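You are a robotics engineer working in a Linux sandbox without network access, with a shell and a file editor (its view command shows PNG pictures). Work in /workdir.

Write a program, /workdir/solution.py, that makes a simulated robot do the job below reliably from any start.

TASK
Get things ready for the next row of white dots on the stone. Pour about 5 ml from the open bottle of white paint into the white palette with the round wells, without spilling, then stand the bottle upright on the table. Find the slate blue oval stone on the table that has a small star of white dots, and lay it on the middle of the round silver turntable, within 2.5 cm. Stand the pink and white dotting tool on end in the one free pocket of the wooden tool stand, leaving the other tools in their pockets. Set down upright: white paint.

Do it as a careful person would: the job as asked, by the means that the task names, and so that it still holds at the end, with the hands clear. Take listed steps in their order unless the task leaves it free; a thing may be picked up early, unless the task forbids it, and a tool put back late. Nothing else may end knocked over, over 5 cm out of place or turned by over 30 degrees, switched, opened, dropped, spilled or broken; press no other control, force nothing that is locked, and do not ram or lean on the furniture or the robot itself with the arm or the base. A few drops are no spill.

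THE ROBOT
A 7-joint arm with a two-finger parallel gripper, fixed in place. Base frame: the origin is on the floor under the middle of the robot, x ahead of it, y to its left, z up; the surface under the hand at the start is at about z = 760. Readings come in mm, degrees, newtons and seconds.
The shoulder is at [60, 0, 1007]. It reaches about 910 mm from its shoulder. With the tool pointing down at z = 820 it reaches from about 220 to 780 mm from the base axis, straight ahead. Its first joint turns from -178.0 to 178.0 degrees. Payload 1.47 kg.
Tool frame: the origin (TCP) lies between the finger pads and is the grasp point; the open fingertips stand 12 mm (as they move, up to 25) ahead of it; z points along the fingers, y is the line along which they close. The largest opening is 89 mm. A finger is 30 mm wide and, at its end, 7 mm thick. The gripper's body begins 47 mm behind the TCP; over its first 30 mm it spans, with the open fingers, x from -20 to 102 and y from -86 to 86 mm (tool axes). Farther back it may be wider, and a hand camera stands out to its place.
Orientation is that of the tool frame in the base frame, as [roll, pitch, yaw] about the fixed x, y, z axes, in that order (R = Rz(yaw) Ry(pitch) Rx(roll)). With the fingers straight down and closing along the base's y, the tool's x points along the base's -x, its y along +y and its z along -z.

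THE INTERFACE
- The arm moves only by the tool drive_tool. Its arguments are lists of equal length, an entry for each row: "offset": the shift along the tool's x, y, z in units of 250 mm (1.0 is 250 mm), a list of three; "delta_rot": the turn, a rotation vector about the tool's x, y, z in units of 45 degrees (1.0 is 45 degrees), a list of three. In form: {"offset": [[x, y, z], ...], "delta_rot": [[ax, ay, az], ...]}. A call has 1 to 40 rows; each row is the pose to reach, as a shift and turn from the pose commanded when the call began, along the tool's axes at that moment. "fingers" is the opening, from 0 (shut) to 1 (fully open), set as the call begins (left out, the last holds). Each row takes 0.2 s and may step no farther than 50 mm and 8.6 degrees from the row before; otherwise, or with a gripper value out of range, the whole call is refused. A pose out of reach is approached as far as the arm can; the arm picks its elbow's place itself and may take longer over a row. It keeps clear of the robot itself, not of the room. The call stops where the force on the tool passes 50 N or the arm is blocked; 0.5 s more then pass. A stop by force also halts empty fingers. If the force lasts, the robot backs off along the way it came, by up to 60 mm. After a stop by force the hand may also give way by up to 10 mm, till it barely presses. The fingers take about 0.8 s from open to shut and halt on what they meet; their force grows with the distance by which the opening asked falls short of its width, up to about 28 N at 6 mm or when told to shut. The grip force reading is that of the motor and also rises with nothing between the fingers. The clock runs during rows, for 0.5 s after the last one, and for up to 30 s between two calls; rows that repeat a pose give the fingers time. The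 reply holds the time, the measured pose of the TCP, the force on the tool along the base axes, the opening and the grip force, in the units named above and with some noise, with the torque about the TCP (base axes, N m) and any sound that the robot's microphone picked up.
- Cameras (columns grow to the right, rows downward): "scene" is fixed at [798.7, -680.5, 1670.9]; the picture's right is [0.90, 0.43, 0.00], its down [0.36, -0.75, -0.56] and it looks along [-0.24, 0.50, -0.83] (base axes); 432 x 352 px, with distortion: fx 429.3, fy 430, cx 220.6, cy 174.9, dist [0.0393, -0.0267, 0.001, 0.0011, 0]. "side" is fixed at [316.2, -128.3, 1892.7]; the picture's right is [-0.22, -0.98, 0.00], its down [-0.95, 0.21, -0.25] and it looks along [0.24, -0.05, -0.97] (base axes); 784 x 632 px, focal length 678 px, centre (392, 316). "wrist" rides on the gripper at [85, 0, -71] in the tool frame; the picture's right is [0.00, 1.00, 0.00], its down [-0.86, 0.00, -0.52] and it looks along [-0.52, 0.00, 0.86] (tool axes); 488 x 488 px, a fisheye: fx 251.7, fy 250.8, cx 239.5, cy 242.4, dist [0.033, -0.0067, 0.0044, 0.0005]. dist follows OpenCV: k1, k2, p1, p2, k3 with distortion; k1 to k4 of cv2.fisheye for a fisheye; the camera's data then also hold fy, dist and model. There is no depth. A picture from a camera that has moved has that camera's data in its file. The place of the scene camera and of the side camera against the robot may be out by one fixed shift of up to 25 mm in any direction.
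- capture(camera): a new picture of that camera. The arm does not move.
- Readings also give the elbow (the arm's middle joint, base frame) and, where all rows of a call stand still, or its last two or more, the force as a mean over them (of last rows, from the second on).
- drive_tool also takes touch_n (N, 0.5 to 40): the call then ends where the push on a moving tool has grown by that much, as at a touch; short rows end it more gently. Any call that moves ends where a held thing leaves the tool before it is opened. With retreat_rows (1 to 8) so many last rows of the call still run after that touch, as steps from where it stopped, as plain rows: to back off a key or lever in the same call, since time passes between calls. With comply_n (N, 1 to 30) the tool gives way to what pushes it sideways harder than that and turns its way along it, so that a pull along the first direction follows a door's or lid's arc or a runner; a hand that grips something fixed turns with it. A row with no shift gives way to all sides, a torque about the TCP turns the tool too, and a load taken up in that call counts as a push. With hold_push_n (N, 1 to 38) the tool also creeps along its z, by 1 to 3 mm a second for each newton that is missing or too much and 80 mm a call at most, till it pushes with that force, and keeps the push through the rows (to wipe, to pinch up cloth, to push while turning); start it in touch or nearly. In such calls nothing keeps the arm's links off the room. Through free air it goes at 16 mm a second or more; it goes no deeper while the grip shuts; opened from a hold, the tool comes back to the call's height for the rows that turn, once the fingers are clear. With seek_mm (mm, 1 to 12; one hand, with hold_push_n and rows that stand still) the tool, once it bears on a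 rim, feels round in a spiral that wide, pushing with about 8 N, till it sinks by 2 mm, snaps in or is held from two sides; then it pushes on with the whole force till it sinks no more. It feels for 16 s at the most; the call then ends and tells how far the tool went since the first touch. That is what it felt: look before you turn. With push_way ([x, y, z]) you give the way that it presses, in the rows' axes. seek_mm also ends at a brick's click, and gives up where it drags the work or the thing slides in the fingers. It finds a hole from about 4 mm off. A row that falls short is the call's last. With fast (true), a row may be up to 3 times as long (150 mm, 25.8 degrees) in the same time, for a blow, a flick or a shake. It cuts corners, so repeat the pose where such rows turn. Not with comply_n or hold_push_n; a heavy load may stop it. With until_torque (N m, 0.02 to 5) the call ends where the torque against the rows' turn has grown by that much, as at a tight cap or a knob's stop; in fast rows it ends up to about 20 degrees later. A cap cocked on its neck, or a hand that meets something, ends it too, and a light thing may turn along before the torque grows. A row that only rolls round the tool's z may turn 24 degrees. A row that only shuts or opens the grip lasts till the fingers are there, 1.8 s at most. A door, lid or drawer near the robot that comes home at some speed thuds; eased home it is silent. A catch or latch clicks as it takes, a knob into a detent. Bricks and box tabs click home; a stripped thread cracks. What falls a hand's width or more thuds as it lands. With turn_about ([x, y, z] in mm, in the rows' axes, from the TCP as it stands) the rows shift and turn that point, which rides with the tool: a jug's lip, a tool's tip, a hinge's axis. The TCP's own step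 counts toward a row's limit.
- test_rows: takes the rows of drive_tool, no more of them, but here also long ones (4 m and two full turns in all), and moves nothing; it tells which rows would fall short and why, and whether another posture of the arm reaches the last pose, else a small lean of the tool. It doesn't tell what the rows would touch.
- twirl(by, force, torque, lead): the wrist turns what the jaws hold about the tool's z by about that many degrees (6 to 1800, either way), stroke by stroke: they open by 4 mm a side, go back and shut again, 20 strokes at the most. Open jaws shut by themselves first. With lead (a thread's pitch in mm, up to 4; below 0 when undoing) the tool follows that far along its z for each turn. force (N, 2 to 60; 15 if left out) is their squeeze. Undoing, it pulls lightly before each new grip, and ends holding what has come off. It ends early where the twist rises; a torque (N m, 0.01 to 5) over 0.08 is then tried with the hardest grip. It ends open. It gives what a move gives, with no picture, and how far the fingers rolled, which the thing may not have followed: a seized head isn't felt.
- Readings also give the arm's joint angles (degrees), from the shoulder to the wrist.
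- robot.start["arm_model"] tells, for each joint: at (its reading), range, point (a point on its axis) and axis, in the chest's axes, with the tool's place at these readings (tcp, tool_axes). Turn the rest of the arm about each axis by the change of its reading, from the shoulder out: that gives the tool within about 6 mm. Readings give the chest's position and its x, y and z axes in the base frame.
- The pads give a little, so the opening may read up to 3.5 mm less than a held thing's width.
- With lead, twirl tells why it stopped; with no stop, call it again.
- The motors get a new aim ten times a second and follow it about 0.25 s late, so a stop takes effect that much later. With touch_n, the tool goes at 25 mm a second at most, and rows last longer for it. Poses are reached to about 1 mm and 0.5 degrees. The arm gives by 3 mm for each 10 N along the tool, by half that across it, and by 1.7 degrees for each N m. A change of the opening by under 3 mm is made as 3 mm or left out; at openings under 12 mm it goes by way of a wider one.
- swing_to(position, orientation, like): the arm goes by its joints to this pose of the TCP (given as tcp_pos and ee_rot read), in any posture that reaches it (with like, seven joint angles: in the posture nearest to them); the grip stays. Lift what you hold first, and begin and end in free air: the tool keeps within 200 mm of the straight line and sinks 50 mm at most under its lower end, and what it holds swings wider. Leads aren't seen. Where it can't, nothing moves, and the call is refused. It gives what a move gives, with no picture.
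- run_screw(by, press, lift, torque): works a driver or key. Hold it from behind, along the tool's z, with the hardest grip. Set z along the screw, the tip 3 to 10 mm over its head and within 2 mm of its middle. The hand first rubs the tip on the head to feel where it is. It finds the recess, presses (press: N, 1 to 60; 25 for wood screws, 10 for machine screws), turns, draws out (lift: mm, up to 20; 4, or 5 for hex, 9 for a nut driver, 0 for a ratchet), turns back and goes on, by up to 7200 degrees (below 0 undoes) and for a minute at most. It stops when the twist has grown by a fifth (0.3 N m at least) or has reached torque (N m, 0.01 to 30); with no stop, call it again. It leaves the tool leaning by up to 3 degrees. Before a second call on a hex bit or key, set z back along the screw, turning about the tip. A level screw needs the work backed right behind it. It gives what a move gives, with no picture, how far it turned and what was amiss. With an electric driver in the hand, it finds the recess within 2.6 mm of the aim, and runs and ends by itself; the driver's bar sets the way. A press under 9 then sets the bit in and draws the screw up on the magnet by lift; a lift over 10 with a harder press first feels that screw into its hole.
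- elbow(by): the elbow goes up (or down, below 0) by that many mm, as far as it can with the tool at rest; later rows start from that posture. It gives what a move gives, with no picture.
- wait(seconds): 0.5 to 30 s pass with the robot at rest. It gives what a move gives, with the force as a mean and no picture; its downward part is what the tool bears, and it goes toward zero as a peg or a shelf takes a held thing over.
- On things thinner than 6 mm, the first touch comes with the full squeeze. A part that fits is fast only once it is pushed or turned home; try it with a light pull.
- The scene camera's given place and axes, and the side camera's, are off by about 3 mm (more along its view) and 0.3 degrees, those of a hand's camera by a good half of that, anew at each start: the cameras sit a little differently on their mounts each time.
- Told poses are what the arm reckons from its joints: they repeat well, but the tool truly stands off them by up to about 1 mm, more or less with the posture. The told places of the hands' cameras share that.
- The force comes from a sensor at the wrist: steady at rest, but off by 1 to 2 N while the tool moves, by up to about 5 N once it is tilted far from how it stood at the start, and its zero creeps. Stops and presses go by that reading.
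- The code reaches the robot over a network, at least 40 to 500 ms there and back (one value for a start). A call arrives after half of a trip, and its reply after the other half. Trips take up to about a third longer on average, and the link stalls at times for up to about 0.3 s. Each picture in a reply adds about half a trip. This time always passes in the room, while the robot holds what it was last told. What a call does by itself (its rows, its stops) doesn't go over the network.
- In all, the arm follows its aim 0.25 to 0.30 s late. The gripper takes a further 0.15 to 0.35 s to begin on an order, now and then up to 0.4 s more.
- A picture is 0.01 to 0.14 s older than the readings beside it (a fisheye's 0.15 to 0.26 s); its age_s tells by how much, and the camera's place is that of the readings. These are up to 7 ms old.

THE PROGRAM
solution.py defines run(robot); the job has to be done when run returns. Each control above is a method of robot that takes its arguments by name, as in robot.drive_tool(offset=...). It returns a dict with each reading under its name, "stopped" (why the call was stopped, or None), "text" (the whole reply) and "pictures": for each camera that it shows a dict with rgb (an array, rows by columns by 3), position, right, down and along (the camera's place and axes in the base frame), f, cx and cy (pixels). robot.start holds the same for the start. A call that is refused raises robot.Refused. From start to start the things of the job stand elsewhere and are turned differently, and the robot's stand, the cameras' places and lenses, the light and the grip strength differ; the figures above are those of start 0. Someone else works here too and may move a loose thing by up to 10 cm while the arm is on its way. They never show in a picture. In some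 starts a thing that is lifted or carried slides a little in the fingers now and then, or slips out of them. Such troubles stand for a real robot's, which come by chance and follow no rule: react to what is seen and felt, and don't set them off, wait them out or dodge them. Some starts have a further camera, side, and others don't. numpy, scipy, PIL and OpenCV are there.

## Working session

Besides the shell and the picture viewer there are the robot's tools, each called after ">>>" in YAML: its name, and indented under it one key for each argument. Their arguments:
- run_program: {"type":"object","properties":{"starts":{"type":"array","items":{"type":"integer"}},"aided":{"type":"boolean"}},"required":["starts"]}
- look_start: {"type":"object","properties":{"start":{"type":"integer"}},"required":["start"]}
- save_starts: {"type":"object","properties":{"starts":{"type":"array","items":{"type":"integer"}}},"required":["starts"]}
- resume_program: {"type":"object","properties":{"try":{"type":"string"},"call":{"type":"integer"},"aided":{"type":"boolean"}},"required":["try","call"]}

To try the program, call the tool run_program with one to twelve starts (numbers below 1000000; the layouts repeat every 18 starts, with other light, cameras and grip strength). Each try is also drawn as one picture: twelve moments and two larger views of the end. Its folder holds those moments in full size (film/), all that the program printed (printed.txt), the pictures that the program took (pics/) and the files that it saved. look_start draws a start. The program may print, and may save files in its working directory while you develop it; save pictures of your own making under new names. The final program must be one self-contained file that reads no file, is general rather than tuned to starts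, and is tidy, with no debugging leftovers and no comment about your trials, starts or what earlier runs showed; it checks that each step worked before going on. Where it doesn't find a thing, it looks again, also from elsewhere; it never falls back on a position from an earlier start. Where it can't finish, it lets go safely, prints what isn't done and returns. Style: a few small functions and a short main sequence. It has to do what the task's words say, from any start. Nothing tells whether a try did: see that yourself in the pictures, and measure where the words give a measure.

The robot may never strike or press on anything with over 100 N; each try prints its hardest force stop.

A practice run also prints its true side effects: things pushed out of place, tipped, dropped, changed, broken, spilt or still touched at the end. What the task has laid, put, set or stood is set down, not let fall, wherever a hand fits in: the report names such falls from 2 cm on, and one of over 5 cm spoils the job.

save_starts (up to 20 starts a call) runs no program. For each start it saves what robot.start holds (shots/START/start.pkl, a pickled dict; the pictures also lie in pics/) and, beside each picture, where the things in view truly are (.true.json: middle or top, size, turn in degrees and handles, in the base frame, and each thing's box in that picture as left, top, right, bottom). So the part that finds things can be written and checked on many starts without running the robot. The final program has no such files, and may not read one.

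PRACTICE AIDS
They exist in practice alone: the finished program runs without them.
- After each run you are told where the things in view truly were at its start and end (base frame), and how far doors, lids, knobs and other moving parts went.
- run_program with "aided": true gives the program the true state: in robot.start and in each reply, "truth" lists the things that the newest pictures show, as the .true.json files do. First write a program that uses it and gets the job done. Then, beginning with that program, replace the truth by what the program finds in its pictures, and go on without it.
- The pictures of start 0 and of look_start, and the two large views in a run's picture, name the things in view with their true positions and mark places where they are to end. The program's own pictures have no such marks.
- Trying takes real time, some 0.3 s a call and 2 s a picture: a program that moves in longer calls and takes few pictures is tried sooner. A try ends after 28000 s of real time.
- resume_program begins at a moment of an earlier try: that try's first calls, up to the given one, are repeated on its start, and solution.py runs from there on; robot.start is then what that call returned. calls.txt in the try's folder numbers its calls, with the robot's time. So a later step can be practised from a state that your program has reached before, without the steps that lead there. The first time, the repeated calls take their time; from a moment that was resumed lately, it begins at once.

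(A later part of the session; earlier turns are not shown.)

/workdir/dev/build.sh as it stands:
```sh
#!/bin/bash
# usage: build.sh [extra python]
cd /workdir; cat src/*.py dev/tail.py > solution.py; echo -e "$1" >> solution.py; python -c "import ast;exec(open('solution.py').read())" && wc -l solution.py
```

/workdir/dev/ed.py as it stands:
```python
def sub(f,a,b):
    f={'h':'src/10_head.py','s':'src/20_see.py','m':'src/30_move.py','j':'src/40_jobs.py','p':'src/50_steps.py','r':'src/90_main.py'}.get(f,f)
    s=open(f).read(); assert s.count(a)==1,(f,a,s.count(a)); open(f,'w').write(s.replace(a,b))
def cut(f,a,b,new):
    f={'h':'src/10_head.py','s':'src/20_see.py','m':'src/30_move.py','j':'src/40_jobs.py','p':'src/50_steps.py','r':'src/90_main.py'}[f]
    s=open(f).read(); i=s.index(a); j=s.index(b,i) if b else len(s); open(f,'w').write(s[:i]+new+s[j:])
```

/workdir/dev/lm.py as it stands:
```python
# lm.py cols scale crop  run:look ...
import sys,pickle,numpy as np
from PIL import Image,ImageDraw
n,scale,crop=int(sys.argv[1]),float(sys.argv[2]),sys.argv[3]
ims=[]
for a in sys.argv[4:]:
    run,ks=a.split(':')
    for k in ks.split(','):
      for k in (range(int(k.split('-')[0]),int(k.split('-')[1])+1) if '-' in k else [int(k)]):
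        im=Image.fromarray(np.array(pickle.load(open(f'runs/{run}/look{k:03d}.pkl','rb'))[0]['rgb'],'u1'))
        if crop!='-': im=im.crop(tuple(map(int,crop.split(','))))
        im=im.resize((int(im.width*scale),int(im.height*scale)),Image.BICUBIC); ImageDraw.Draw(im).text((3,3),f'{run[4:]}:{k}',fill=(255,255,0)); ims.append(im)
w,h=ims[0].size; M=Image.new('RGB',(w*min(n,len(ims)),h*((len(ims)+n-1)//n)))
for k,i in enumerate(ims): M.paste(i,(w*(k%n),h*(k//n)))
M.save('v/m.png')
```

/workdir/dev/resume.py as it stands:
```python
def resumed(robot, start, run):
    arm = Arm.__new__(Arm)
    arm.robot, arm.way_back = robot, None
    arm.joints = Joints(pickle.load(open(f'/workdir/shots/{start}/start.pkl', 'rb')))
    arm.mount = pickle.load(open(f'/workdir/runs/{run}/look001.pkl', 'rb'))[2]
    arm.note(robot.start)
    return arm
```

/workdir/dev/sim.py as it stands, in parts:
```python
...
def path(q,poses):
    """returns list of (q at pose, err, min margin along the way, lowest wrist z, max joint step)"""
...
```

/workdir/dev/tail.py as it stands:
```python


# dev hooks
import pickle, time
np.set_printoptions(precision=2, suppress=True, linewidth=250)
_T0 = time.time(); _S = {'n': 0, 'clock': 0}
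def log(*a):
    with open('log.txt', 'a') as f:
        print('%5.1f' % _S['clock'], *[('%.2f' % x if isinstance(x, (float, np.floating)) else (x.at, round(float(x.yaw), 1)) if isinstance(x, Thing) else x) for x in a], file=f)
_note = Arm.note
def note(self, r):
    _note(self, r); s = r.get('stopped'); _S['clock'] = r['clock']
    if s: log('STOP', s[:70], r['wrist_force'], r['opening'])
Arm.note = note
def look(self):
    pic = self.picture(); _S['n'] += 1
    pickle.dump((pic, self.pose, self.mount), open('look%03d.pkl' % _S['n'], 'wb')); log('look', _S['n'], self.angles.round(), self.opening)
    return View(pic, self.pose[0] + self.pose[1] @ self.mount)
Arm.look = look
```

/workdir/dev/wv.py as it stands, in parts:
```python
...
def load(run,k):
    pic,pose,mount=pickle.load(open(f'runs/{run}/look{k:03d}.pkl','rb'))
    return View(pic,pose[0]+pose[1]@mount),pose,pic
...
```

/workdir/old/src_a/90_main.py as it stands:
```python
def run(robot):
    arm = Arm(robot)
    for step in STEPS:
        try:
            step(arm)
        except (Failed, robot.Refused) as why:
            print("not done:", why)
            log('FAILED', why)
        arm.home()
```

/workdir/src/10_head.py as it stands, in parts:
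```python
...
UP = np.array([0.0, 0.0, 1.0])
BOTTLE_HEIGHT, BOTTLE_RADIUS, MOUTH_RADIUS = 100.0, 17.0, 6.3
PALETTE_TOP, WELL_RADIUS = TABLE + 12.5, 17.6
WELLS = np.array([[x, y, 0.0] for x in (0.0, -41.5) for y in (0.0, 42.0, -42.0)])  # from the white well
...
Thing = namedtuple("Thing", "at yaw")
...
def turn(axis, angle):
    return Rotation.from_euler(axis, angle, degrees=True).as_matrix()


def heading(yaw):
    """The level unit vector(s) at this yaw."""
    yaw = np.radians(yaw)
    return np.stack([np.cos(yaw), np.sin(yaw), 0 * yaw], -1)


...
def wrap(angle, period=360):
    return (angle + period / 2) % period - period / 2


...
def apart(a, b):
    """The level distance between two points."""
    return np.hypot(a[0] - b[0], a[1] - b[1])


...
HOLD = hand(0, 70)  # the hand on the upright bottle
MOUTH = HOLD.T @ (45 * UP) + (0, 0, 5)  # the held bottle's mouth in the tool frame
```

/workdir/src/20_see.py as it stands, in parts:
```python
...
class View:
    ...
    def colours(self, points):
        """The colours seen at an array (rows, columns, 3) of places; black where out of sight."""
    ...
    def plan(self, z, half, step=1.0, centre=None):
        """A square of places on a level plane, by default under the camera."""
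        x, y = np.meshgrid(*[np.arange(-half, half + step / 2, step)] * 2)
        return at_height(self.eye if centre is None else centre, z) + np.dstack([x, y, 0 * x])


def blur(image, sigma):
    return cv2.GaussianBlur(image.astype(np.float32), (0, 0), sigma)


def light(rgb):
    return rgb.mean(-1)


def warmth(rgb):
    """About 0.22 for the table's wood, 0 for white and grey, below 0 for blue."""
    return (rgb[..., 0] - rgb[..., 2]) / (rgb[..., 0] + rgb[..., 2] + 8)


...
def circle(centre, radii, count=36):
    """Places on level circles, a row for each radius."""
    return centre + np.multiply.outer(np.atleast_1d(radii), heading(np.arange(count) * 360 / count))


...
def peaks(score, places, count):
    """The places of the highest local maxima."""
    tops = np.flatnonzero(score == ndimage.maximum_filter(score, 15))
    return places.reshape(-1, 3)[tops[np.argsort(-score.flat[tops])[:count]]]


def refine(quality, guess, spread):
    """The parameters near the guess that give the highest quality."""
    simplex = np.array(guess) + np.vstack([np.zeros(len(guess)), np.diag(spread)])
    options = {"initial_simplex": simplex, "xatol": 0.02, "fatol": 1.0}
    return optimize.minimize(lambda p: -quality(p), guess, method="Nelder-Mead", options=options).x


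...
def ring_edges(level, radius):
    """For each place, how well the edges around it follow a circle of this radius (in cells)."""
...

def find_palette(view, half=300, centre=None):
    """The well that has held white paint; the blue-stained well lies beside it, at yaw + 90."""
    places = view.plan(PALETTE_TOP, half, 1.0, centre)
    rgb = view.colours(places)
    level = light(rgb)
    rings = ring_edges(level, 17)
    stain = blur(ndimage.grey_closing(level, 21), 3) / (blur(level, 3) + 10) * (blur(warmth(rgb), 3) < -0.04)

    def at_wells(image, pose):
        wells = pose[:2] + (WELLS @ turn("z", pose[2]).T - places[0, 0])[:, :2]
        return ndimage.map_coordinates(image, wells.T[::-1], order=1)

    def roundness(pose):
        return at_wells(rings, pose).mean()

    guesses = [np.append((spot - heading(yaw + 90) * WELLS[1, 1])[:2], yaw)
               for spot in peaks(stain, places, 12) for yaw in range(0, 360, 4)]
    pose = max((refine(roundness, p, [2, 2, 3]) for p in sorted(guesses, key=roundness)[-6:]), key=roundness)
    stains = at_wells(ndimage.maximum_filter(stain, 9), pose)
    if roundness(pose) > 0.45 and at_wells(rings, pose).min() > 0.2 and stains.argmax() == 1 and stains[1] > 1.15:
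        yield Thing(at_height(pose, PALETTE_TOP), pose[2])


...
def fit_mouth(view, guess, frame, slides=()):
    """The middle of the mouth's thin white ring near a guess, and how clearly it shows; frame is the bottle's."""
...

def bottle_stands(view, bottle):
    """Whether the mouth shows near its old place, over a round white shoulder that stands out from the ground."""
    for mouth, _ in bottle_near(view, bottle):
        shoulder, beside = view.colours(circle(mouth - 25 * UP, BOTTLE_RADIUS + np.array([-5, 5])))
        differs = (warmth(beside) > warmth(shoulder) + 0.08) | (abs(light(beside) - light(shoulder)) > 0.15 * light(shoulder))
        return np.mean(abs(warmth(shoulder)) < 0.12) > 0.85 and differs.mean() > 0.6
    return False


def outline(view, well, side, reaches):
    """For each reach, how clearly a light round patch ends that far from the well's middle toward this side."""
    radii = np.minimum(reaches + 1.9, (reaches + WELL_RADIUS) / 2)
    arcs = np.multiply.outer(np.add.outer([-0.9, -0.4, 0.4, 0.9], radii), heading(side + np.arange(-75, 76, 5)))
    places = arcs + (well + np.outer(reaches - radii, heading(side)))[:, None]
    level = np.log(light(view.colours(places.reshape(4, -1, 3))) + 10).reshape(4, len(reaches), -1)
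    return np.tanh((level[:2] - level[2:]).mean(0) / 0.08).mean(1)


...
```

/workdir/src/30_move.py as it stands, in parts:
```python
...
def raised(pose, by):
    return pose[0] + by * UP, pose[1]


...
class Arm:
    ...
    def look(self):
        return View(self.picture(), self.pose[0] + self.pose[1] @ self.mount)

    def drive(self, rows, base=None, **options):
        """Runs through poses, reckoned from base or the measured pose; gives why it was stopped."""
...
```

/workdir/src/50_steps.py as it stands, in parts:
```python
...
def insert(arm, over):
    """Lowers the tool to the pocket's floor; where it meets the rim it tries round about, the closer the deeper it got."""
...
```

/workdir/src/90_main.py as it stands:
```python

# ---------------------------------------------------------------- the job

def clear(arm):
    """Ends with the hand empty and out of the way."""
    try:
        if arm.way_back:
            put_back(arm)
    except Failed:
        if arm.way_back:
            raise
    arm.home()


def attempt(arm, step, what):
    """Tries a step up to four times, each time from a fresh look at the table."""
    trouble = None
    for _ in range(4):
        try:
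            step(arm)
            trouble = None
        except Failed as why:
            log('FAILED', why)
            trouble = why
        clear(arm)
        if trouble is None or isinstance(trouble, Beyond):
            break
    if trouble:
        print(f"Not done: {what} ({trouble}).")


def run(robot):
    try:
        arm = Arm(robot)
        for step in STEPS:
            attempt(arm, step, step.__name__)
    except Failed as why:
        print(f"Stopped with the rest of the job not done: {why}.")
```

View /workdir/v/m.png

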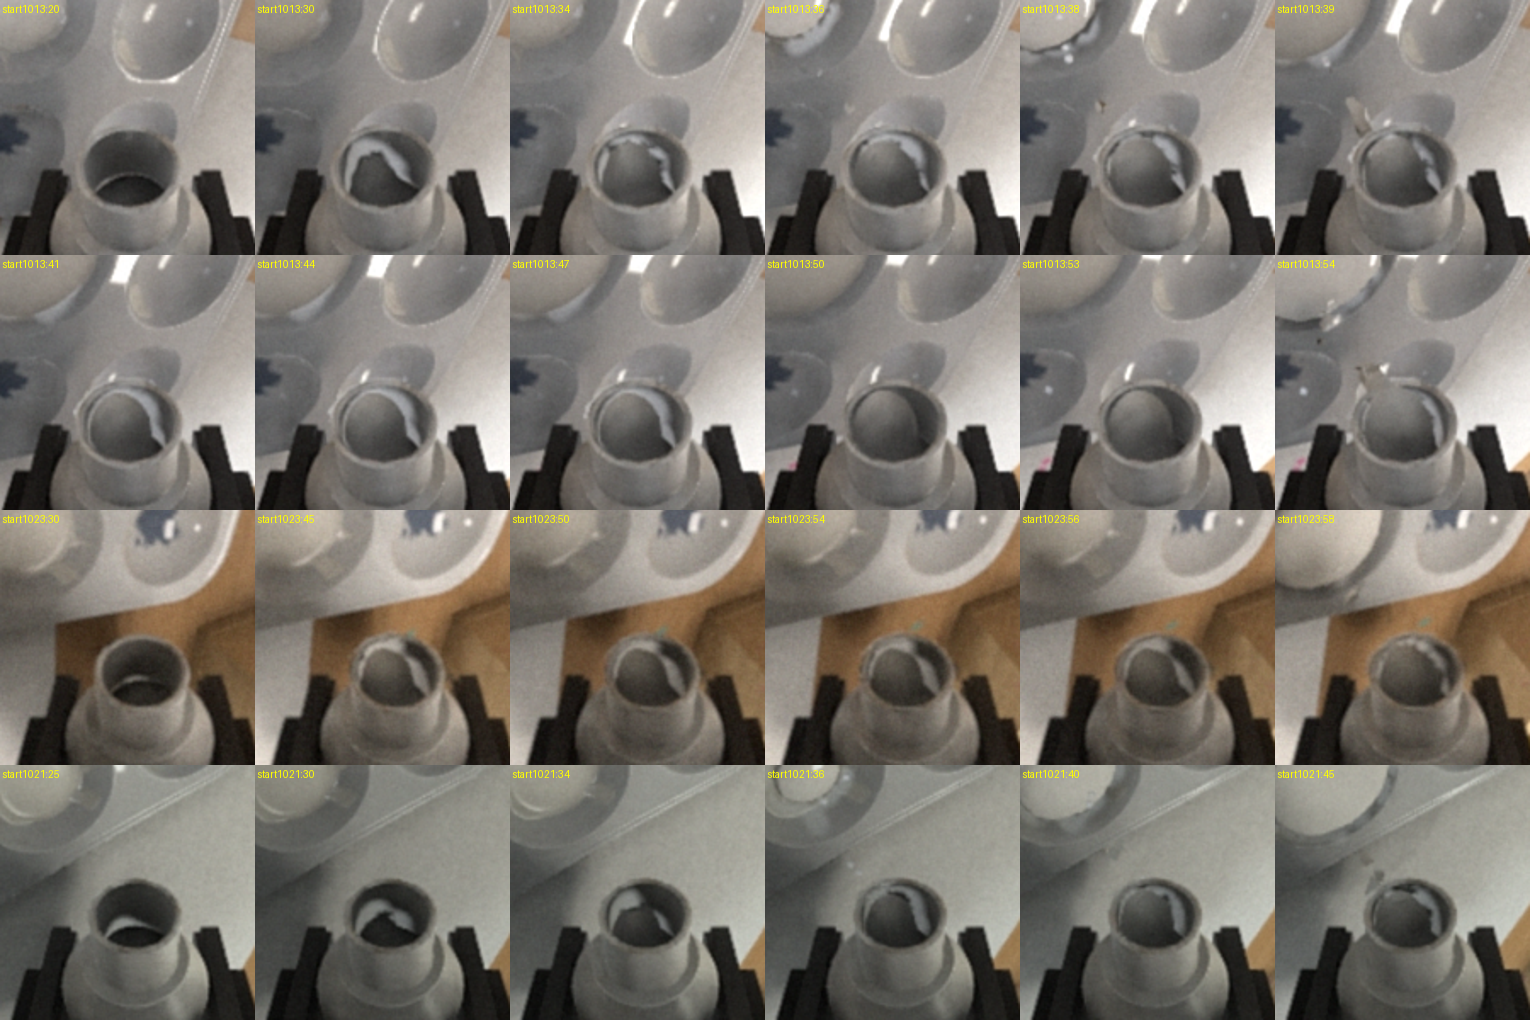

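```bash
cd /workdir && grep -n "look 5[0-3] " runs/035_start1023/log.txt; grep -n "capture" runs/035_start1023/calls.txt | sed -n '51,55p'; grep "tilt" runs/035_start1023/log.txt | sed -n '36,40p'; ls shots | tr '\n' ' '
cat > dev/x7.py <<'E'
def run(robot):
    arm = resumed(robot, START, RUN)
    base = arm.pose
    mouth = MOUTH + HOLD.T @ np.array([-2.08, -0.79, 1.19])
    lip = base[0] + base[1] @ mouth
    B = base[1] @ HOLD.T
    axis = B[:, 2]; side = np.cross(UP, axis); side /= np.linalg.norm(side)
    def about(ax, deg):
        R = Rotation.from_rotvec(ax * deg, degrees=True).as_matrix()
        return lip + R @ (base[0] - lip), R @ base[1]
    sg = 1 if about(axis, 5)[0][2] - 100 * about(axis, 5)[1][2, 2] > base[0][2] - 100 * base[1][2, 2] else -1
    arm.look()
    for name, far in [('up4', raised(base, 4)), ('up15', raised(base, 15)), ('roll3', about(axis, 3 * sg)), ('roll7', about(axis, 7 * sg)), ('back3', about(side, -3)), ('back7', about(side, -7))]:
        log(name)
        arm.drive([far] * 2 + [base] * 3, base); arm.look()
        arm.drive([base] * 3, base); arm.look()
E
dev/build.sh "$(cat dev/resume.py dev/x7.py)\nRUN='035_start1023';START=15"
```

```text
196:117.0 look 50 [ 56.  68. -53.  76.  29.  31. -79.] 33.60
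201:118.7 look 51 [ 56.  68. -53.  77.  29.  30. -79.] 33.60
206:120.3 look 52 [ 57.  68. -54.  76.  28.  31. -79.] 33.60
211:122.0 look 53 [ 57.  68. -54.  76.  28.  31. -79.] 33.60
106:106 117.1 s capture
108:108 118.8 s capture
110:110 120.4 s capture
112:112 122.1 s capture
114:114 123.6 s capture
117.0 tilt 91.27 poured 0.00
118.7 tilt 91.72 poured 0.00
120.3 tilt 92.17 poured 0.00
122.0 tilt 92.62 poured 0.00
123.5 tilt 93.07 poured 0.00
0 1 10 100 11 12 13 14 15 16 17 2 28 3 4 46 5 6 64 7 8 82 9 917 solution.py
```

>>> resume_program:
  try: "035_start1023"
  call: 106

```text
start 1023: the program ran to its end; ended at 136 s after 25 calls; force stops 0; side effects: paint white tipped; paint white is still touched; picture: runs/036_start1023/film.png
truly, at the start (base frame, mm): white paint bottle middle [432.0, 476.0, 810.0], turned -111.0 degrees; paint palette middle [777.0, 274.0, 767.0], turned -97.0 degrees; craft table top [620.0, 150.0, 760.0], turned -90.0 degrees; slate blue oval stone middle [571.0, 194.0, 770.0], turned -87.0 degrees; turntable top top [580.0, -120.0, 793.0], turned -90.0 degrees; pink and white dotting tool middle [703.0, 94.0, 766.0], turned 4.0 degrees; free tool stand pocket top [862.0, 42.0, 768.0], turned -90.0 degrees; paint bottle cap middle [410.0, 400.0, 767.0], turned -90.0 degrees; small mixing cup middle [545.0, 495.0, 780.0], turned -90.0 degrees; blue paint pot middle [610.0, 400.0, 774.0], turned -90.0 degrees; pink pot lid middle [650.0, 485.0, 784.0], turned -90.0 degrees; bare oval cement stone middle [550.0, 610.0, 769.0], turned -102.0 degrees; pink paint pot middle [650.0, 485.0, 773.0], turned -90.0 degrees; wooden stirring stick middle [603.0, 570.0, 761.0], turned -94.0 degrees; paint bottle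 cap middle [750.0, 440.0, 856.0], turned -105.0 degrees
truly, at the end (base frame, mm): white paint bottle middle [783.0, 200.0, 810.0], turned -170.0 degrees; paint palette middle [777.0, 274.0, 767.0], turned -97.0 degrees; craft table top [620.0, 150.0, 760.0], turned -90.0 degrees; slate blue oval stone middle [571.0, 194.0, 770.0], turned -87.0 degrees; turntable top top [580.0, -120.0, 793.0], turned -90.0 degrees; pink and white dotting tool middle [703.0, 94.0, 766.0], turned 4.0 degrees; free tool stand pocket top [862.0, 42.0, 768.0], turned -90.0 degrees; teal and white dotting tool middle [864.0, 176.0, 836.0], turned -47.0 degrees; yellow and white dotting tool middle [864.0, 142.0, 836.0], turned -43.0 degrees; red dotting rod middle [898.0, 178.0, 828.0], turned -90.0 degrees; purple and white dotting tool middle [864.0, 108.0, 836.0], turned -43.0 degrees; orange dotting rod middle [898.0, 144.0, 828.0], turned -90.0 degrees; wooden tool stand middle [880.0, 110.0, 786.0], turned -90.0 degrees; yellow dotting rod middle [898.0, 110.0, 828.0], turned -90.0 degrees; paper towel middle [638.0, 162.0, 760.0], its own corners [[507.0, 311.0, 760.0], [489.0, 31.0, 760.0], [769.0, 13.0, 760.0], [787.0, 293.0, 760.0]], 100% lying open; green and white dotting tool middle [864.0, 74.0, 836.0], turned -43.0 degrees
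truly, parts that move: turntable plate turns from 0 (shut) to 360 (open) degrees: -0 at the start, -0 to -0 on the way, -0 at the end; work lamp head turns from -40 (shut) to 40 (open) degrees: -0 at the start, -0 to -0 on the way, -0 at the end
```

```bash
cd /workdir && cat runs/036_start1023/log.txt | cut -c1-60; python dev/lm.py 7 1.2 130,110,310,320 036_start1023:1-13
```

```text
117.1 look 1 [ 56.  68. -53.  76.  29.  31. -79.] 33.60
117.1 up4
118.9 look 2 [ 56.  67. -53.  76.  29.  31. -79.] 33.60
120.3 look 3 [ 56.  67. -53.  76.  29.  31. -79.] 33.60
120.3 up15
122.0 look 4 [ 56.  68. -54.  76.  30.  31. -80.] 33.60
123.4 look 5 [ 56.  68. -54.  76.  30.  31. -80.] 33.60
123.4 roll3
125.2 look 6 [ 56.  68. -54.  76.  30.  31. -80.] 33.60
126.5 look 7 [ 56.  68. -54.  76.  30.  31. -80.] 33.60
126.5 roll7
128.3 look 8 [ 56.  68. -53.  77.  29.  30. -80.] 33.60
129.6 look 9 [ 56.  68. -53.  77.  29.  30. -80.] 33.60
129.6 back3
131.4 look 10 [ 56.  68. -53.  76.  29.  30. -79.] 33.60
132.8 look 11 [ 56.  68. -53.  76.  29.  30. -79.] 33.60
132.8 back7
134.5 look 12 [ 56.  68. -54.  77.  30.  30. -80.] 33.60
135.8 look 13 [ 56.  68. -54.  77.  30.  30. -80.] 33.60
```

View /workdir/v/m.png

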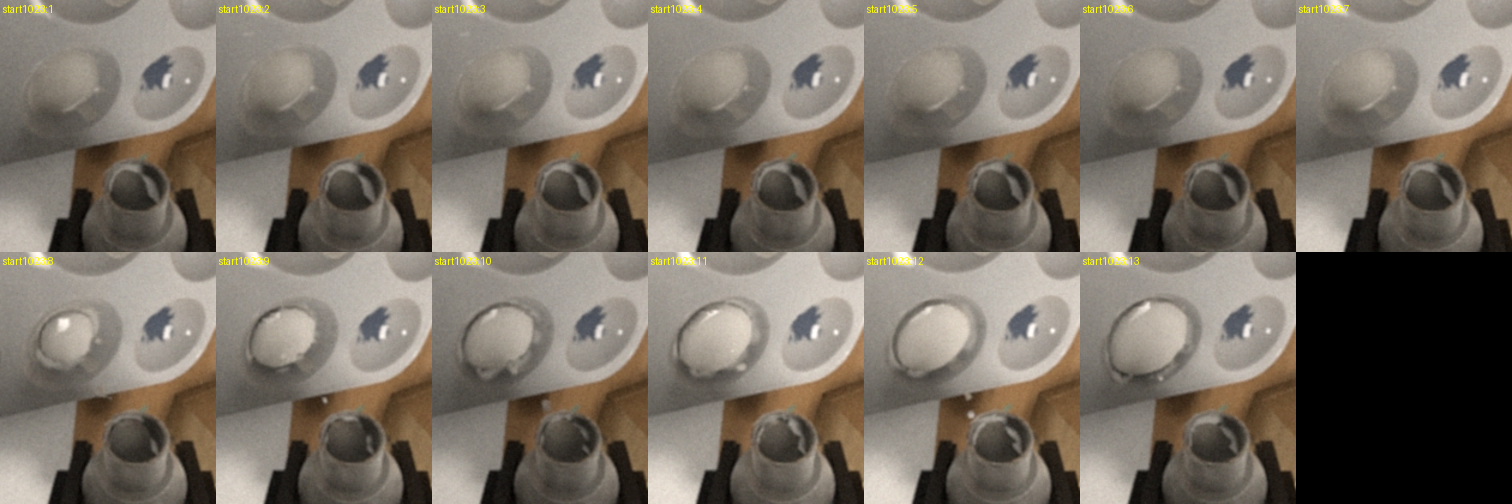

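```bash
cd /workdir && python dev/lm.py 3 1.0 - 035_start1014:45 035_start1017:44 035_start1022:49 035_start1015:11,17,23; grep -n "palette\|bottle" runs/035_start1015/log.txt | head -20
```

```text
3: 11.7 palette (array([632.52, 288.47, 772.5 ]), 48.6)
6: 24.2 bottle (array([433.8 , 165.59, 860.  ]), 0.0)
10: 35.2 FAILED the bottle has slid in the fingers
15: 61.1 palette (array([632.23, 288.28, 772.5 ]), 48.9)
18: 73.7 bottle (array([433.05, 165.36, 860.  ]), 0.0)
23: 88.0 palette None
24: 88.0 FAILED the palette is no longer where it was seen
29:119.2 palette (array([632.54, 288.15, 772.5 ]), 48.6)
32:132.0 bottle (array([433.99, 166.3 , 860.  ]), 0.0)
37:146.8 palette None
38:146.8 FAILED the palette is no longer where it was seen
43:178.2 palette (array([632.28, 288.31, 772.5 ]), 48.5)
46:191.2 bottle (array([433.53, 165.55, 860.  ]), 0.0)
51:205.7 palette (array([631.53, 287.9 , 772.5 ]), 48.6)
```

View /workdir/v/m.png

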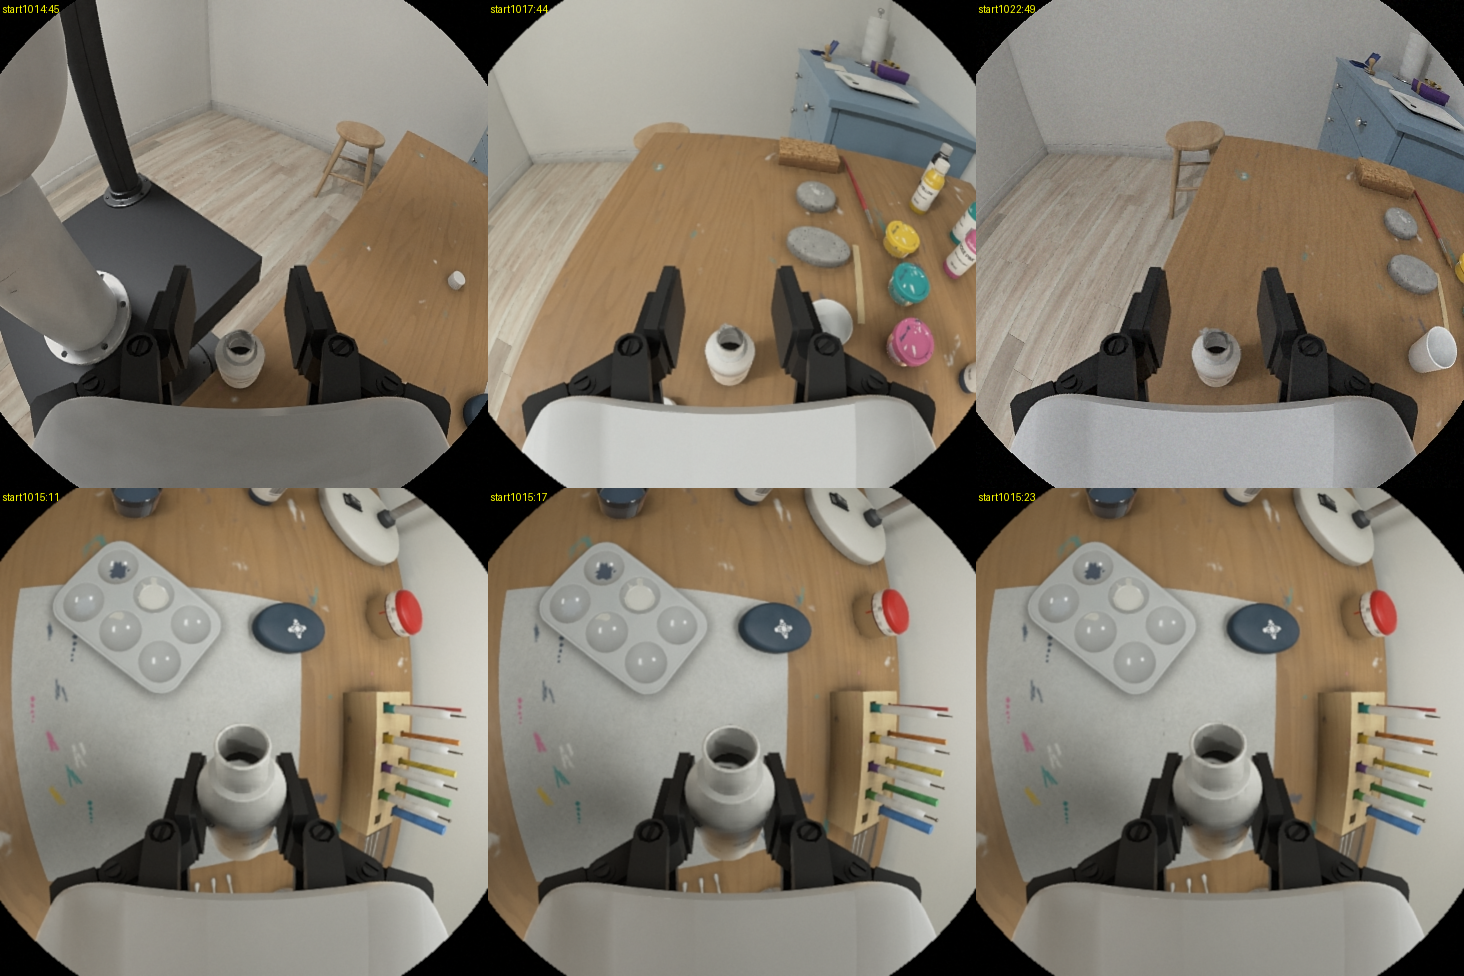

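```bash
cd /workdir && cat > dev/t20.py <<'E'
import sys; sys.path.insert(0,'dev')
from wv import *
import re
np.set_printoptions(precision=2,suppress=True)
for k in (11,17,23):
    view,pose,pic=load('035_start1015',k)
    places = view.plan(PALETTE_TOP, 300, 1.0, None)
    rgb = view.colours(places); level = light(rgb); rings = ring_edges(level, 17)
    stain = blur(ndimage.grey_closing(level, 21), 3) / (blur(level, 3) + 10) * (blur(warmth(rgb), 3) < -0.04)
    pk=peaks(stain,places,40); true=np.array([632.4,288.3,0])+42*heading(48.6+90)
    print(k,[ (i,round(apart(p,true),1)) for i,p in enumerate(pk) if apart(p,true)<15])
    def at_wells(image, pose):
        wells = pose[:2] + (WELLS @ turn("z", pose[2]).T - places[0, 0])[:, :2]
        return ndimage.map_coordinates(image, wells.T[::-1], order=1)
    p=np.array([631.5,287.9,48.6]); print(at_wells(rings,p),at_wells(ndimage.maximum_filter(stain,9),p),at_wells(ndimage.minimum_filter(blur(warmth(rgb),3),9),p))
for d in sorted(glob.glob('runs/035*')):
    L=open(d+'/log.txt').read().splitlines()
    b=[l for l in L if ' bottle (arr' in l][-1]; b=Thing(np.array([float(x) for x in re.findall(r'-?\d+\.\d*',b[6:])[:3]]),0)
    i=max(i for i,l in enumerate(L) if ' tilt ' in l); k=int([l for l in L[i:] if ' look ' in l][0].split()[2])
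    view,pose,pic=load(d[5:],k); mouth,cl=fit_mouth(view,b.at,np.eye(3))
    shoulder, beside = view.colours(circle(mouth - 25 * UP, BOTTLE_RADIUS + np.array([-5, 5])))
    differs = (warmth(beside) > warmth(shoulder) + 0.08) | (abs(light(beside) - light(shoulder)) > 0.15 * light(shoulder))
    print(d,k,mouth-b.at,round(cl,2),np.mean(abs(warmth(shoulder)) < 0.12).round(2),differs.mean().round(2))
E
python dev/t20.py
```

```text
11 [(1, np.float64(5.2))]
[0.63 0.62 0.68 0.6  0.63 0.72] [0.   1.73 0.   0.   1.05 0.  ] [-0.01 -0.13 -0.03 -0.03 -0.04 -0.03]
17 [(1, np.float64(5.3))]
[0.64 0.7  0.72 0.64 0.67 0.74] [0.   1.73 0.   0.   1.05 0.  ] [-0.01 -0.13 -0.03 -0.03 -0.04 -0.03]
23 [(1, np.float64(5.2))]
[0.65 0.7  0.73 0.64 0.66 0.74] [0.   1.74 0.   0.   1.04 0.  ] [-0.01 -0.13 -0.03 -0.03 -0.04 -0.03]
runs/035_start1010 48 [ 0.58 -6.07  0.  ] 0.32 1.0 1.0
runs/035_start1012 42 [ 0.4  -5.37  0.  ] 0.32 1.0 1.0
runs/035_start1013 56 [ 0.11 -4.77  0.  ] 0.37 1.0 1.0
runs/035_start1014 45 [ 12.04 -10.55   0.  ] 0.2 0.69 0.61
runs/035_start1015 60 [-2.52  1.86  0.  ] 0.3 1.0 0.97
runs/035_start1017 44 [-2.5   1.99  0.  ] 0.23 1.0 1.0
runs/035_start1021 47 [-0.71  0.41  0.  ] 0.28 1.0 0.97
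runs/035_start1022 49 [1.41 1.1  0.  ] 0.22 1.0 0.94
runs/035_start1023 64 [1.06 1.45 0.  ] 0.29 1.0 0.94
runs/035_start1024 41 [0.75 1.68 0.  ] 0.29 1.0 0.97
runs/035_start1025 38 [1.34 0.31 0.  ] 0.39 1.0 0.97
runs/035_start1026 43 [ 2.29 -5.47  0.  ] 0.31 1.0 1.0
```

```bash
cd /workdir && cat > /tmp/e.py <<'E'
exec(open('dev/ed.py').read())
cut(s,'def bottle_stands(','def outline(','''def bottle_stands(view, bottle):
    """Whether a round white shoulder stands out from the ground at the bottle's old place."""
    for middle in view.plan(bottle.at[2] - 25, 12, 3, bottle.at).reshape(-1, 3):
        shoulder, beside = view.colours(circle(middle, BOTTLE_RADIUS + np.array([-4, 4])))
        differs = (warmth(beside) > warmth(shoulder) + 0.08) | (abs(light(beside) / (light(shoulder) + 1) - 1) > 0.15)
        if np.mean(abs(warmth(shoulder)) < 0.12) > 0.9 and differs.mean() > 0.8:
            return True
    return False


''')
sub(s,'''def find_palette(view, half=300, centre=None):''','''def find_palette(view):''')
sub(s,'''view.plan(PALETTE_TOP, half, 1.0, centre)''','''view.plan(PALETTE_TOP, 300)''')
sub(s,'''    stain = blur(ndimage.grey_closing(level, 21), 3) / (blur(level, 3) + 10) * (blur(warmth(rgb), 3) < -0.04)
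''','''    stain = blur(ndimage.grey_closing(level, 21), 3) / (blur(level, 3) + 10) * (blur(warmth(rgb), 3) < -0.04)
    stain = ndimage.maximum_filter(stain, 13)
''')
sub(s,'''for spot in peaks(stain, places, 12)''','''for spot in peaks(rings * stain, places, 12)''')
sub(s,'''at_wells(ndimage.maximum_filter(stain, 9), pose)''','''at_wells(stain, pose)''')
E
python /tmp/e.py; cat dev/ed.py; cat > dev/t21.py <<'E'
# palette finder on every stored look that isn't a dose look; bottle_stands on all
import sys; sys.path.insert(0,'dev')
from wv import *
import re
from multiprocessing import Pool
np.set_printoptions(precision=2,suppress=True)
num=lambda l:[float(x) for x in re.findall(r'-?\d+\.\d*',l[6:])]
def one(d):
    L=open(d+'/log.txt').read().splitlines(); look=0; ks=[]; P=None
    for l in L:
        w=l.split()
        if w[1]=='look': look=int(w[2])
        if w[1]=='palette':
            ks.append(look)
            if w[2]!='None': P=num(l)
    out=[]
    if P is None: return d
    for k in sorted(set(ks+[ks[0]-1])):
        view,pose,pic=load(d[5:],k); f=list(find_palette(view))
        out.append('%d:%s'%(k,'NONE' if not f else '%.1f/%.1f'%(apart(f[0].at,P),wrap(f[0].yaw-P[3]))))
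    t=[i for i,l in enumerate(L) if ' tilt ' in l]
    if t and '035' in d:
        b=[l for l in L if ' bottle (arr' in l][-1]; b=Thing(np.array(num(b)[:3]),0)
        k=int([l for l in L[t[-1]:] if ' look ' in l][0].split()[2]); view,pose,pic=load(d[5:],k)
        out.append(str([bottle_stands(view,Thing(b.at+s,0)) for s in (0,np.array([40,0,0]),np.array([0,40,0]),np.array([0,-40,0]),np.array([-40,0,0]))]))
    return d+' '+' '.join(out)
with Pool(4) as p:
    for r in p.map(one,sorted(glob.glob('runs/02[67]*')+glob.glob('runs/03[25]*'))): print(r)
E
nproc; time python dev/t21.py
```

```text
def sub(f,a,b):
    f={'h':'src/10_head.py','s':'src/20_see.py','m':'src/30_move.py','j':'src/40_jobs.py','p':'src/50_steps.py','r':'src/90_main.py'}.get(f,f)
    s=open(f).read(); assert s.count(a)==1,(f,a,s.count(a)); open(f,'w').write(s.replace(a,b))
def cut(f,a,b,new):
    f={'h':'src/10_head.py','s':'src/20_see.py','m':'src/30_move.py','j':'src/40_jobs.py','p':'src/50_steps.py','r':'src/90_main.py'}[f]
    s=open(f).read(); i=s.index(a); j=s.index(b,i) if b else len(s); open(f,'w').write(s[:i]+new+s[j:])
2
runs/026_start0
runs/026_start1
runs/026_start2
runs/026_start3
runs/026_start4
runs/026_start6
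runs/027_start1 5:1.2/-0.3 6:1.0/-0.0 10:0.0/-0.0
runs/027_start13 1:1.2/-0.6 2:0.9/0.0 6:0.0/0.0
runs/027_start14 1:1.0/-0.0 2:1.2/-0.3 9:0.0/-0.0
runs/027_start5 2:2.7/-0.3 3:0.7/0.0 7:0.0/0.0
runs/032_start1008 1:2.3/-0.7 2:0.7/0.4 6:0.0/-0.0
runs/032_start1009 5:1.2/-0.3 6:1.6/-0.0 10:0.0/-0.0
runs/032_start1010 1:1.7/-0.3 2:0.6/-0.3 6:0.0/-0.0
runs/032_start1011 1:1.9/0.0 2:1.6/-0.1 6:0.0/0.0
runs/032_start1012 1:0.3/-0.3 2:0.5/0.2 6:0.0/0.0
runs/032_start1014 1:0.8/0.3 2:1.0/0.0 8:0.0/0.0
runs/032_start1015 1:0.6/0.1 2:0.2/0.1 6:0.5/0.4 19:0.2/0.0 32:0.0/0.0
runs/032_start1016 1:2.5/-0.4 2:1.1/-0.2 6:0.0/0.0
runs/032_start1017 1:1.3/-0.0 2:0.7/-0.0 9:0.0/-0.0
runs/032_start1018 2:2.2/-0.3 3:1.3/-0.1 7:0.0/-0.0
runs/032_start1019 1:1.1/-0.0 2:1.1/-0.0 6:0.0/-0.0
runs/032_start1020 2:1.6/-0.2 3:0.7/-0.2 7:0.0/0.0
runs/035_start1010 1:1.9/0.0 2:1.0/0.0 8:0.0/0.0 [np.True_, False, False, False, np.False_]
runs/035_start1012 1:0.3/-0.4 2:0.6/-0.2 6:0.0/-0.0 [np.True_, False, False, False, False]
runs/035_start1013 2:1.2/-0.0 3:1.2/0.0 7:0.0/0.0 [np.True_, np.False_, False, False, False]
runs/035_start1014 1:1.1/0.3 2:0.4/-0.1 6:0.0/0.0 [False, np.False_, False, False, False]
runs/035_start1015 1:0.7/-0.0 2:1.1/-0.0 7:0.8/0.3 11:NONE 13:1.0/-0.0 17:NONE 19:0.9/-0.1 23:0.0/-0.0 [np.True_, False, False, False, False]
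runs/035_start1017 1:1.2/-0.0 2:0.8/-0.0 9:0.0/-0.0 [False, np.False_, False, False, np.False_]
runs/035_start1021 1:0.7/0.4 2:1.3/0.4 6:0.0/0.0 [np.True_, np.False_, False, False, False]
runs/035_start1022 1:1.3/-0.4 2:0.3/-0.4 9:0.0/-0.0 [False, np.False_, False, False, np.False_]
runs/035_start1023 5:0.5/-0.0 6:0.4/-0.0 13:0.0/-0.0 [np.True_, False, False, False, np.False_]
runs/035_start1024 5:1.6/-0.1 6:0.9/-0.1 10:0.0/-0.0 [np.True_, np.False_, False, False, False]
runs/035_start1025 1:0.7/0.4 2:0.3/0.4 6:0.0/-0.0 [np.True_, False, False, False, False]
runs/035_start1026 1:0.6/-1.0 2:0.7/-0.2 6:0.0/-0.0 [np.True_, False, False, False, np.False_]Traceback (most recent call last):
  File "/tmp/e.py", line 2, in <module>
    cut(s,'def bottle_stands(','def outline(','''def bottle_stands(view, bottle):
        ^
NameError: name 's' is not defined

real	0m33.645s
user	0m56.390s
sys	0m3.521s
```

```bash
cd /workdir && echo "h,s,m,j,p,r='hsmjpr'" >> dev/ed.py && python /tmp/e.py && python dev/t21.py | grep -v 026_
```

```text
runs/027_start1 5:1.2/-0.3 6:1.0/-0.0 10:0.0/-0.0
runs/027_start13 1:1.3/-0.6 2:0.9/0.0 6:NONE
runs/027_start14 1:1.0/-0.0 2:NONE 9:NONE
runs/027_start5 2:NONE 3:0.7/0.0 7:0.0/0.0
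runs/032_start1008 1:2.2/-0.8 2:0.7/0.4 6:0.0/-0.0
runs/032_start1009 5:1.2/-0.3 6:1.6/-0.0 10:0.0/-0.0
runs/032_start1010 1:1.7/-0.3 2:0.6/-0.3 6:0.0/-0.0
runs/032_start1011 1:NONE 2:1.6/-0.1 6:0.1/0.0
runs/032_start1012 1:0.3/-0.3 2:0.5/0.2 6:0.0/0.0
runs/032_start1014 1:0.8/0.3 2:1.0/0.0 8:0.0/0.0
runs/032_start1015 1:0.6/0.1 2:0.2/0.1 6:0.5/0.4 19:0.2/0.0 32:0.0/0.0
runs/032_start1016 1:2.5/-0.4 2:1.1/-0.2 6:0.0/0.0
runs/032_start1017 1:1.3/-0.0 2:0.7/-0.0 9:0.0/-0.0
runs/032_start1018 2:2.3/-0.3 3:1.3/-0.1 7:0.0/-0.0
runs/032_start1019 1:1.1/-0.0 2:1.1/-0.0 6:0.0/-0.0
runs/032_start1020 2:1.6/-0.2 3:0.7/-0.2 7:0.0/0.0
runs/035_start1010 1:1.9/0.0 2:1.0/0.0 8:0.0/0.1 [True, False, False, True, False]
runs/035_start1012 1:0.3/-0.4 2:0.5/-0.3 6:0.0/-0.0 [True, False, False, True, False]
runs/035_start1013 2:1.1/-0.0 3:1.2/0.0 7:0.0/0.0 [True, True, False, True, False]
runs/035_start1014 1:1.1/0.3 2:0.4/-0.1 6:0.0/0.0 [True, True, False, True, False]
runs/035_start1015 1:0.7/-0.0 2:1.2/-0.0 7:0.8/0.3 11:0.9/0.3 13:1.0/-0.0 17:0.2/-0.0 19:0.9/-0.1 23:0.0/-0.0 [True, False, False, True, False]
runs/035_start1017 1:1.2/-0.0 2:0.8/-0.0 9:0.1/-0.0 [True, True, False, True, False]
runs/035_start1021 1:0.7/0.4 2:NONE 6:0.0/0.0 [True, True, True, False, False]
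runs/035_start1022 1:1.3/-0.4 2:0.3/-0.4 9:0.0/-0.1 [True, False, False, True, False]
runs/035_start1023 5:0.5/-0.0 6:0.4/-0.0 13:0.0/-0.0 [True, False, False, True, False]
runs/035_start1024 5:1.5/-0.1 6:0.9/-0.0 10:0.0/-0.0 [True, True, False, True, False]
runs/035_start1025 1:0.7/0.4 2:0.3/0.4 6:0.0/-0.0 [True, True, False, True, False]
runs/035_start1026 1:0.6/-1.0 2:0.7/-0.2 6:0.0/-0.0 [True, False, False, True, False]
```

```bash
cd /workdir && cat > /tmp/e.py <<'E'
exec(open('dev/ed.py').read())
sub(s,'''for spot in peaks(rings * stain, places, 12)''','''for spot in peaks(rings * (stain > 1.15), places, 6)''')
E
python /tmp/e.py; python dev/t21.py | grep -v 026_ | cut -c1-120
```

```text
runs/027_start1 5:1.2/-0.3 6:1.0/-0.0 10:0.0/-0.0
runs/027_start13 1:1.3/-0.6 2:NONE 6:0.0/0.0
runs/027_start14 1:1.0/-0.0 2:1.2/-0.3 9:0.0/-0.0
runs/027_start5 2:2.7/-0.3 3:0.7/0.0 7:0.0/0.0
runs/032_start1008 1:2.2/-0.8 2:0.7/0.4 6:0.0/-0.0
runs/032_start1009 5:1.2/-0.3 6:1.6/-0.0 10:0.0/-0.0
runs/032_start1010 1:1.7/-0.3 2:0.6/-0.3 6:0.0/-0.0
runs/032_start1011 1:NONE 2:1.6/-0.1 6:0.1/0.0
runs/032_start1012 1:0.3/-0.3 2:0.5/0.2 6:0.0/0.0
runs/032_start1014 1:0.8/0.3 2:1.0/0.0 8:0.0/0.0
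runs/032_start1015 1:0.6/0.1 2:0.2/0.1 6:0.5/0.4 19:0.2/0.0 32:0.0/0.0
runs/032_start1016 1:2.5/-0.4 2:1.1/-0.2 6:0.0/0.0
runs/032_start1017 1:1.3/-0.0 2:0.7/-0.0 9:0.0/-0.0
runs/032_start1018 2:2.3/-0.3 3:1.3/-0.1 7:0.0/-0.0
runs/032_start1019 1:1.1/-0.0 2:1.1/-0.0 6:0.0/-0.0
runs/032_start1020 2:1.6/-0.2 3:0.7/-0.2 7:0.0/0.0
runs/035_start1010 1:1.9/0.0 2:1.0/0.0 8:0.0/0.1 [True, False, False, True, False]
runs/035_start1012 1:0.3/-0.4 2:0.5/-0.3 6:0.0/-0.0 [True, False, False, True, False]
runs/035_start1013 2:1.1/-0.0 3:1.2/0.0 7:0.0/0.0 [True, True, False, True, False]
runs/035_start1014 1:1.1/0.3 2:0.4/-0.1 6:0.0/0.0 [True, True, False, True, False]
runs/035_start1015 1:0.7/-0.0 2:1.2/-0.0 7:0.8/0.3 11:0.9/0.3 13:1.0/-0.0 17:0.2/-0.0 19:0.9/-0.1 23:0.0/-0.0 [True, Fal
runs/035_start1017 1:1.2/-0.0 2:0.8/-0.0 9:0.1/-0.0 [True, True, False, True, False]
runs/035_start1021 1:0.7/0.4 2:1.3/0.4 6:0.0/0.0 [True, True, True, False, False]
runs/035_start1022 1:1.3/-0.4 2:0.3/-0.4 9:0.0/-0.1 [True, False, False, True, False]
runs/035_start1023 5:0.5/-0.0 6:0.4/-0.0 13:0.0/-0.0 [True, False, False, True, False]
runs/035_start1024 5:1.5/-0.1 6:0.9/-0.0 10:0.0/-0.0 [True, True, False, True, False]
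runs/035_start1025 1:0.7/0.4 2:0.3/0.4 6:0.0/-0.0 [True, True, False, True, False]
runs/035_start1026 1:0.6/-1.0 2:0.7/-0.2 6:0.0/-0.0 [True, False, False, True, False]
```

```bash
cd /workdir && cat > dev/t22.py <<'E'
import sys; sys.path.insert(0,'dev')
from wv import *
import re
np.set_printoptions(precision=2,suppress=True)
num=lambda l:[float(x) for x in re.findall(r'-?\d+\.\d*',l[6:])]
for run,k in (('027_start13',2),('032_start1011',1),('035_start1015',11),('035_start1021',2)):
    P=num([l for l in open(f'runs/{run}/log.txt') if 'palette (arr' in l][-1])
    view,pose,pic=load(run,k)
    places = view.plan(PALETTE_TOP, 300, 1.0, None)
    rgb = view.colours(places); level = light(rgb); rings = ring_edges(level, 17)
    stain = blur(ndimage.grey_closing(level, 21), 3) / (blur(level, 3) + 10) * (blur(warmth(rgb), 3) < -0.04)
    stain = ndimage.maximum_filter(stain,13)
    pk=peaks(rings*(stain>1.15),places,12); true=np.array(P[:3])+42*heading(P[3]+90)
    print(run,k,[ (i,round(apart(p,true),1)) for i,p in enumerate(pk) if apart(p,true)<15])
    def at_wells(image, pose):
        wells = pose[:2] + (WELLS @ turn("z", pose[2]).T - places[0, 0])[:, :2]
        return ndimage.map_coordinates(image, wells.T[::-1], order=1)
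    roundness=lambda p:at_wells(rings,p).mean()
    p=refine(roundness,[P[0],P[1],P[3]],[2,2,3]); print(p,at_wells(rings,p),at_wells(stain,p))
    guesses = [np.append((spot - heading(yaw + 90) * WELLS[1, 1])[:2], yaw) for spot in pk[:6] for yaw in range(0, 360, 4)]
    for g in sorted(guesses, key=roundness)[-6:]:
        q=refine(roundness, g, [2, 2, 3]); print('  ',g,round(roundness(g),2),q,round(roundness(q),2),at_wells(stain,q))
E
python dev/t22.py
```

```text
027_start13 2 [(0, np.float64(0.9))]
[630.24 310.15 299.22] [0.76 0.76 0.79 0.69 0.75 0.76] [0.   1.67 1.07 1.07 1.09 1.12]
   [631.8  306.38 304.  ] 0.38 [630.24 310.15 299.22] 0.75 [0.   1.67 1.07 1.07 1.09 1.12]
   [627.67 314.14 292.  ] 0.39 [630.25 310.15 299.22] 0.75 [0.   1.67 1.07 1.07 1.09 1.12]
   [608.44 347.36 124.  ] 0.49 [609.98 346.37 119.22] 0.75 [1.07 1.12 1.09 0.   1.07 1.67]
   [628.87 311.46 296.  ] 0.56 [630.25 310.15 299.21] 0.75 [0.   1.67 1.07 1.07 1.09 1.12]
   [630.24 308.87 300.  ] 0.66 [630.23 310.15 299.2 ] 0.75 [0.   1.67 1.07 1.07 1.09 1.12]
   [609.99 344.87 120.  ] 0.67 [609.98 346.37 119.22] 0.75 [1.07 1.12 1.09 0.   1.07 1.67]
032_start1011 1 [(0, np.float64(2.5))]
[714.47 310.19 229.64] [0.64 0.76 0.76 0.69 0.66 0.51] [1.   1.65 1.11 1.08 1.08 1.12]
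   [738.65 335.78  44.  ] 0.31 [741.35 341.82  49.63] 0.67 [1.08 1.12 1.08 1.   1.11 1.65]
   [716.3  313.21 224.  ] 0.38 [714.47 310.19 229.62] 0.67 [1.   1.65 1.11 1.08 1.08 1.12]
   [740.69 337.89  48.  ] 0.42 [741.35 341.82  49.63] 0.67 [1.08 1.12 1.08 1.   1.11 1.65]
   [742.57 340.14  52.  ] 0.45 [741.33 341.8   49.65] 0.67 [1.08 1.12 1.08 1.   1.11 1.65]
   [712.38 308.85 232.  ] 0.48 [714.48 310.17 229.65] 0.67 [1.   1.65 1.11 1.08 1.08 1.12]
   [714.26 311.1  228.  ] 0.62 [714.47 310.19 229.64] 0.67 [1.   1.65 1.11 1.08 1.08 1.12]
035_start1015 11 [(0, np.float64(1.0))]
[632.32 287.55  48.88] [0.65 0.69 0.73 0.64 0.68 0.74] [0.   1.74 0.   0.   1.05 0.  ]
   [627.67 282.74  40.  ] 0.27 [632.33 287.54  48.87] 0.69 [0.   1.74 0.   0.   1.05 0.  ]
   [573.67 282.74 320.  ] 0.28 [573.67 283.91 318.24] 0.29 [1.05 1.74 0.   0.   0.   0.  ]
   [635.49 291.43  56.  ] 0.31 [632.33 287.54  48.87] 0.69 [0.   1.74 0.   0.   1.05 0.  ]
   [629.85 284.7   44.  ] 0.35 [632.34 287.54  48.87] 0.69 [0.   1.74 0.   0.   1.05 0.  ]
   [633.77 289.06  52.  ] 0.46 [632.34 287.55  48.87] 0.69 [0.   1.74 0.   0.   1.05 0.  ]
   [631.88 286.81  48.  ] 0.64 [632.34 287.54  48.87] 0.69 [0.   1.74 0.   0.   1.05 0.  ]
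035_start1021 2 [(0, np.float64(1.2))]
[630.69 310.15 299.22] [0.73 0.75 0.77 0.68 0.76 0.73] [0.  1.7 0.  0.  1.1 0. ]
   [647.38 367.73 208.  ] 0.28 [646.09 366.65 211.01] 0.31 [1.1 1.7 0.  0.  0.  0. ]
   [644.84 366.26 212.  ] 0.3 [646.08 366.64 211.01] 0.31 [1.1 1.7 0.  0.  0.  0. ]
   [628.15 314.91 292.  ] 0.36 [630.67 310.15 299.21] 0.74 [0.  1.7 0.  0.  1.1 0. ]
   [632.27 307.16 304.  ] 0.4 [630.68 310.15 299.21] 0.74 [0.  1.7 0.  0.  1.1 0. ]
   [629.34 312.23 296.  ] 0.5 [630.67 310.14 299.2 ] 0.74 [0.  1.7 0.  0.  1.1 0. ]
   [630.72 309.65 300.  ] 0.7 [630.7  310.15 299.22] 0.74 [0.  1.7 0.  0.  1.1 0. ]
```

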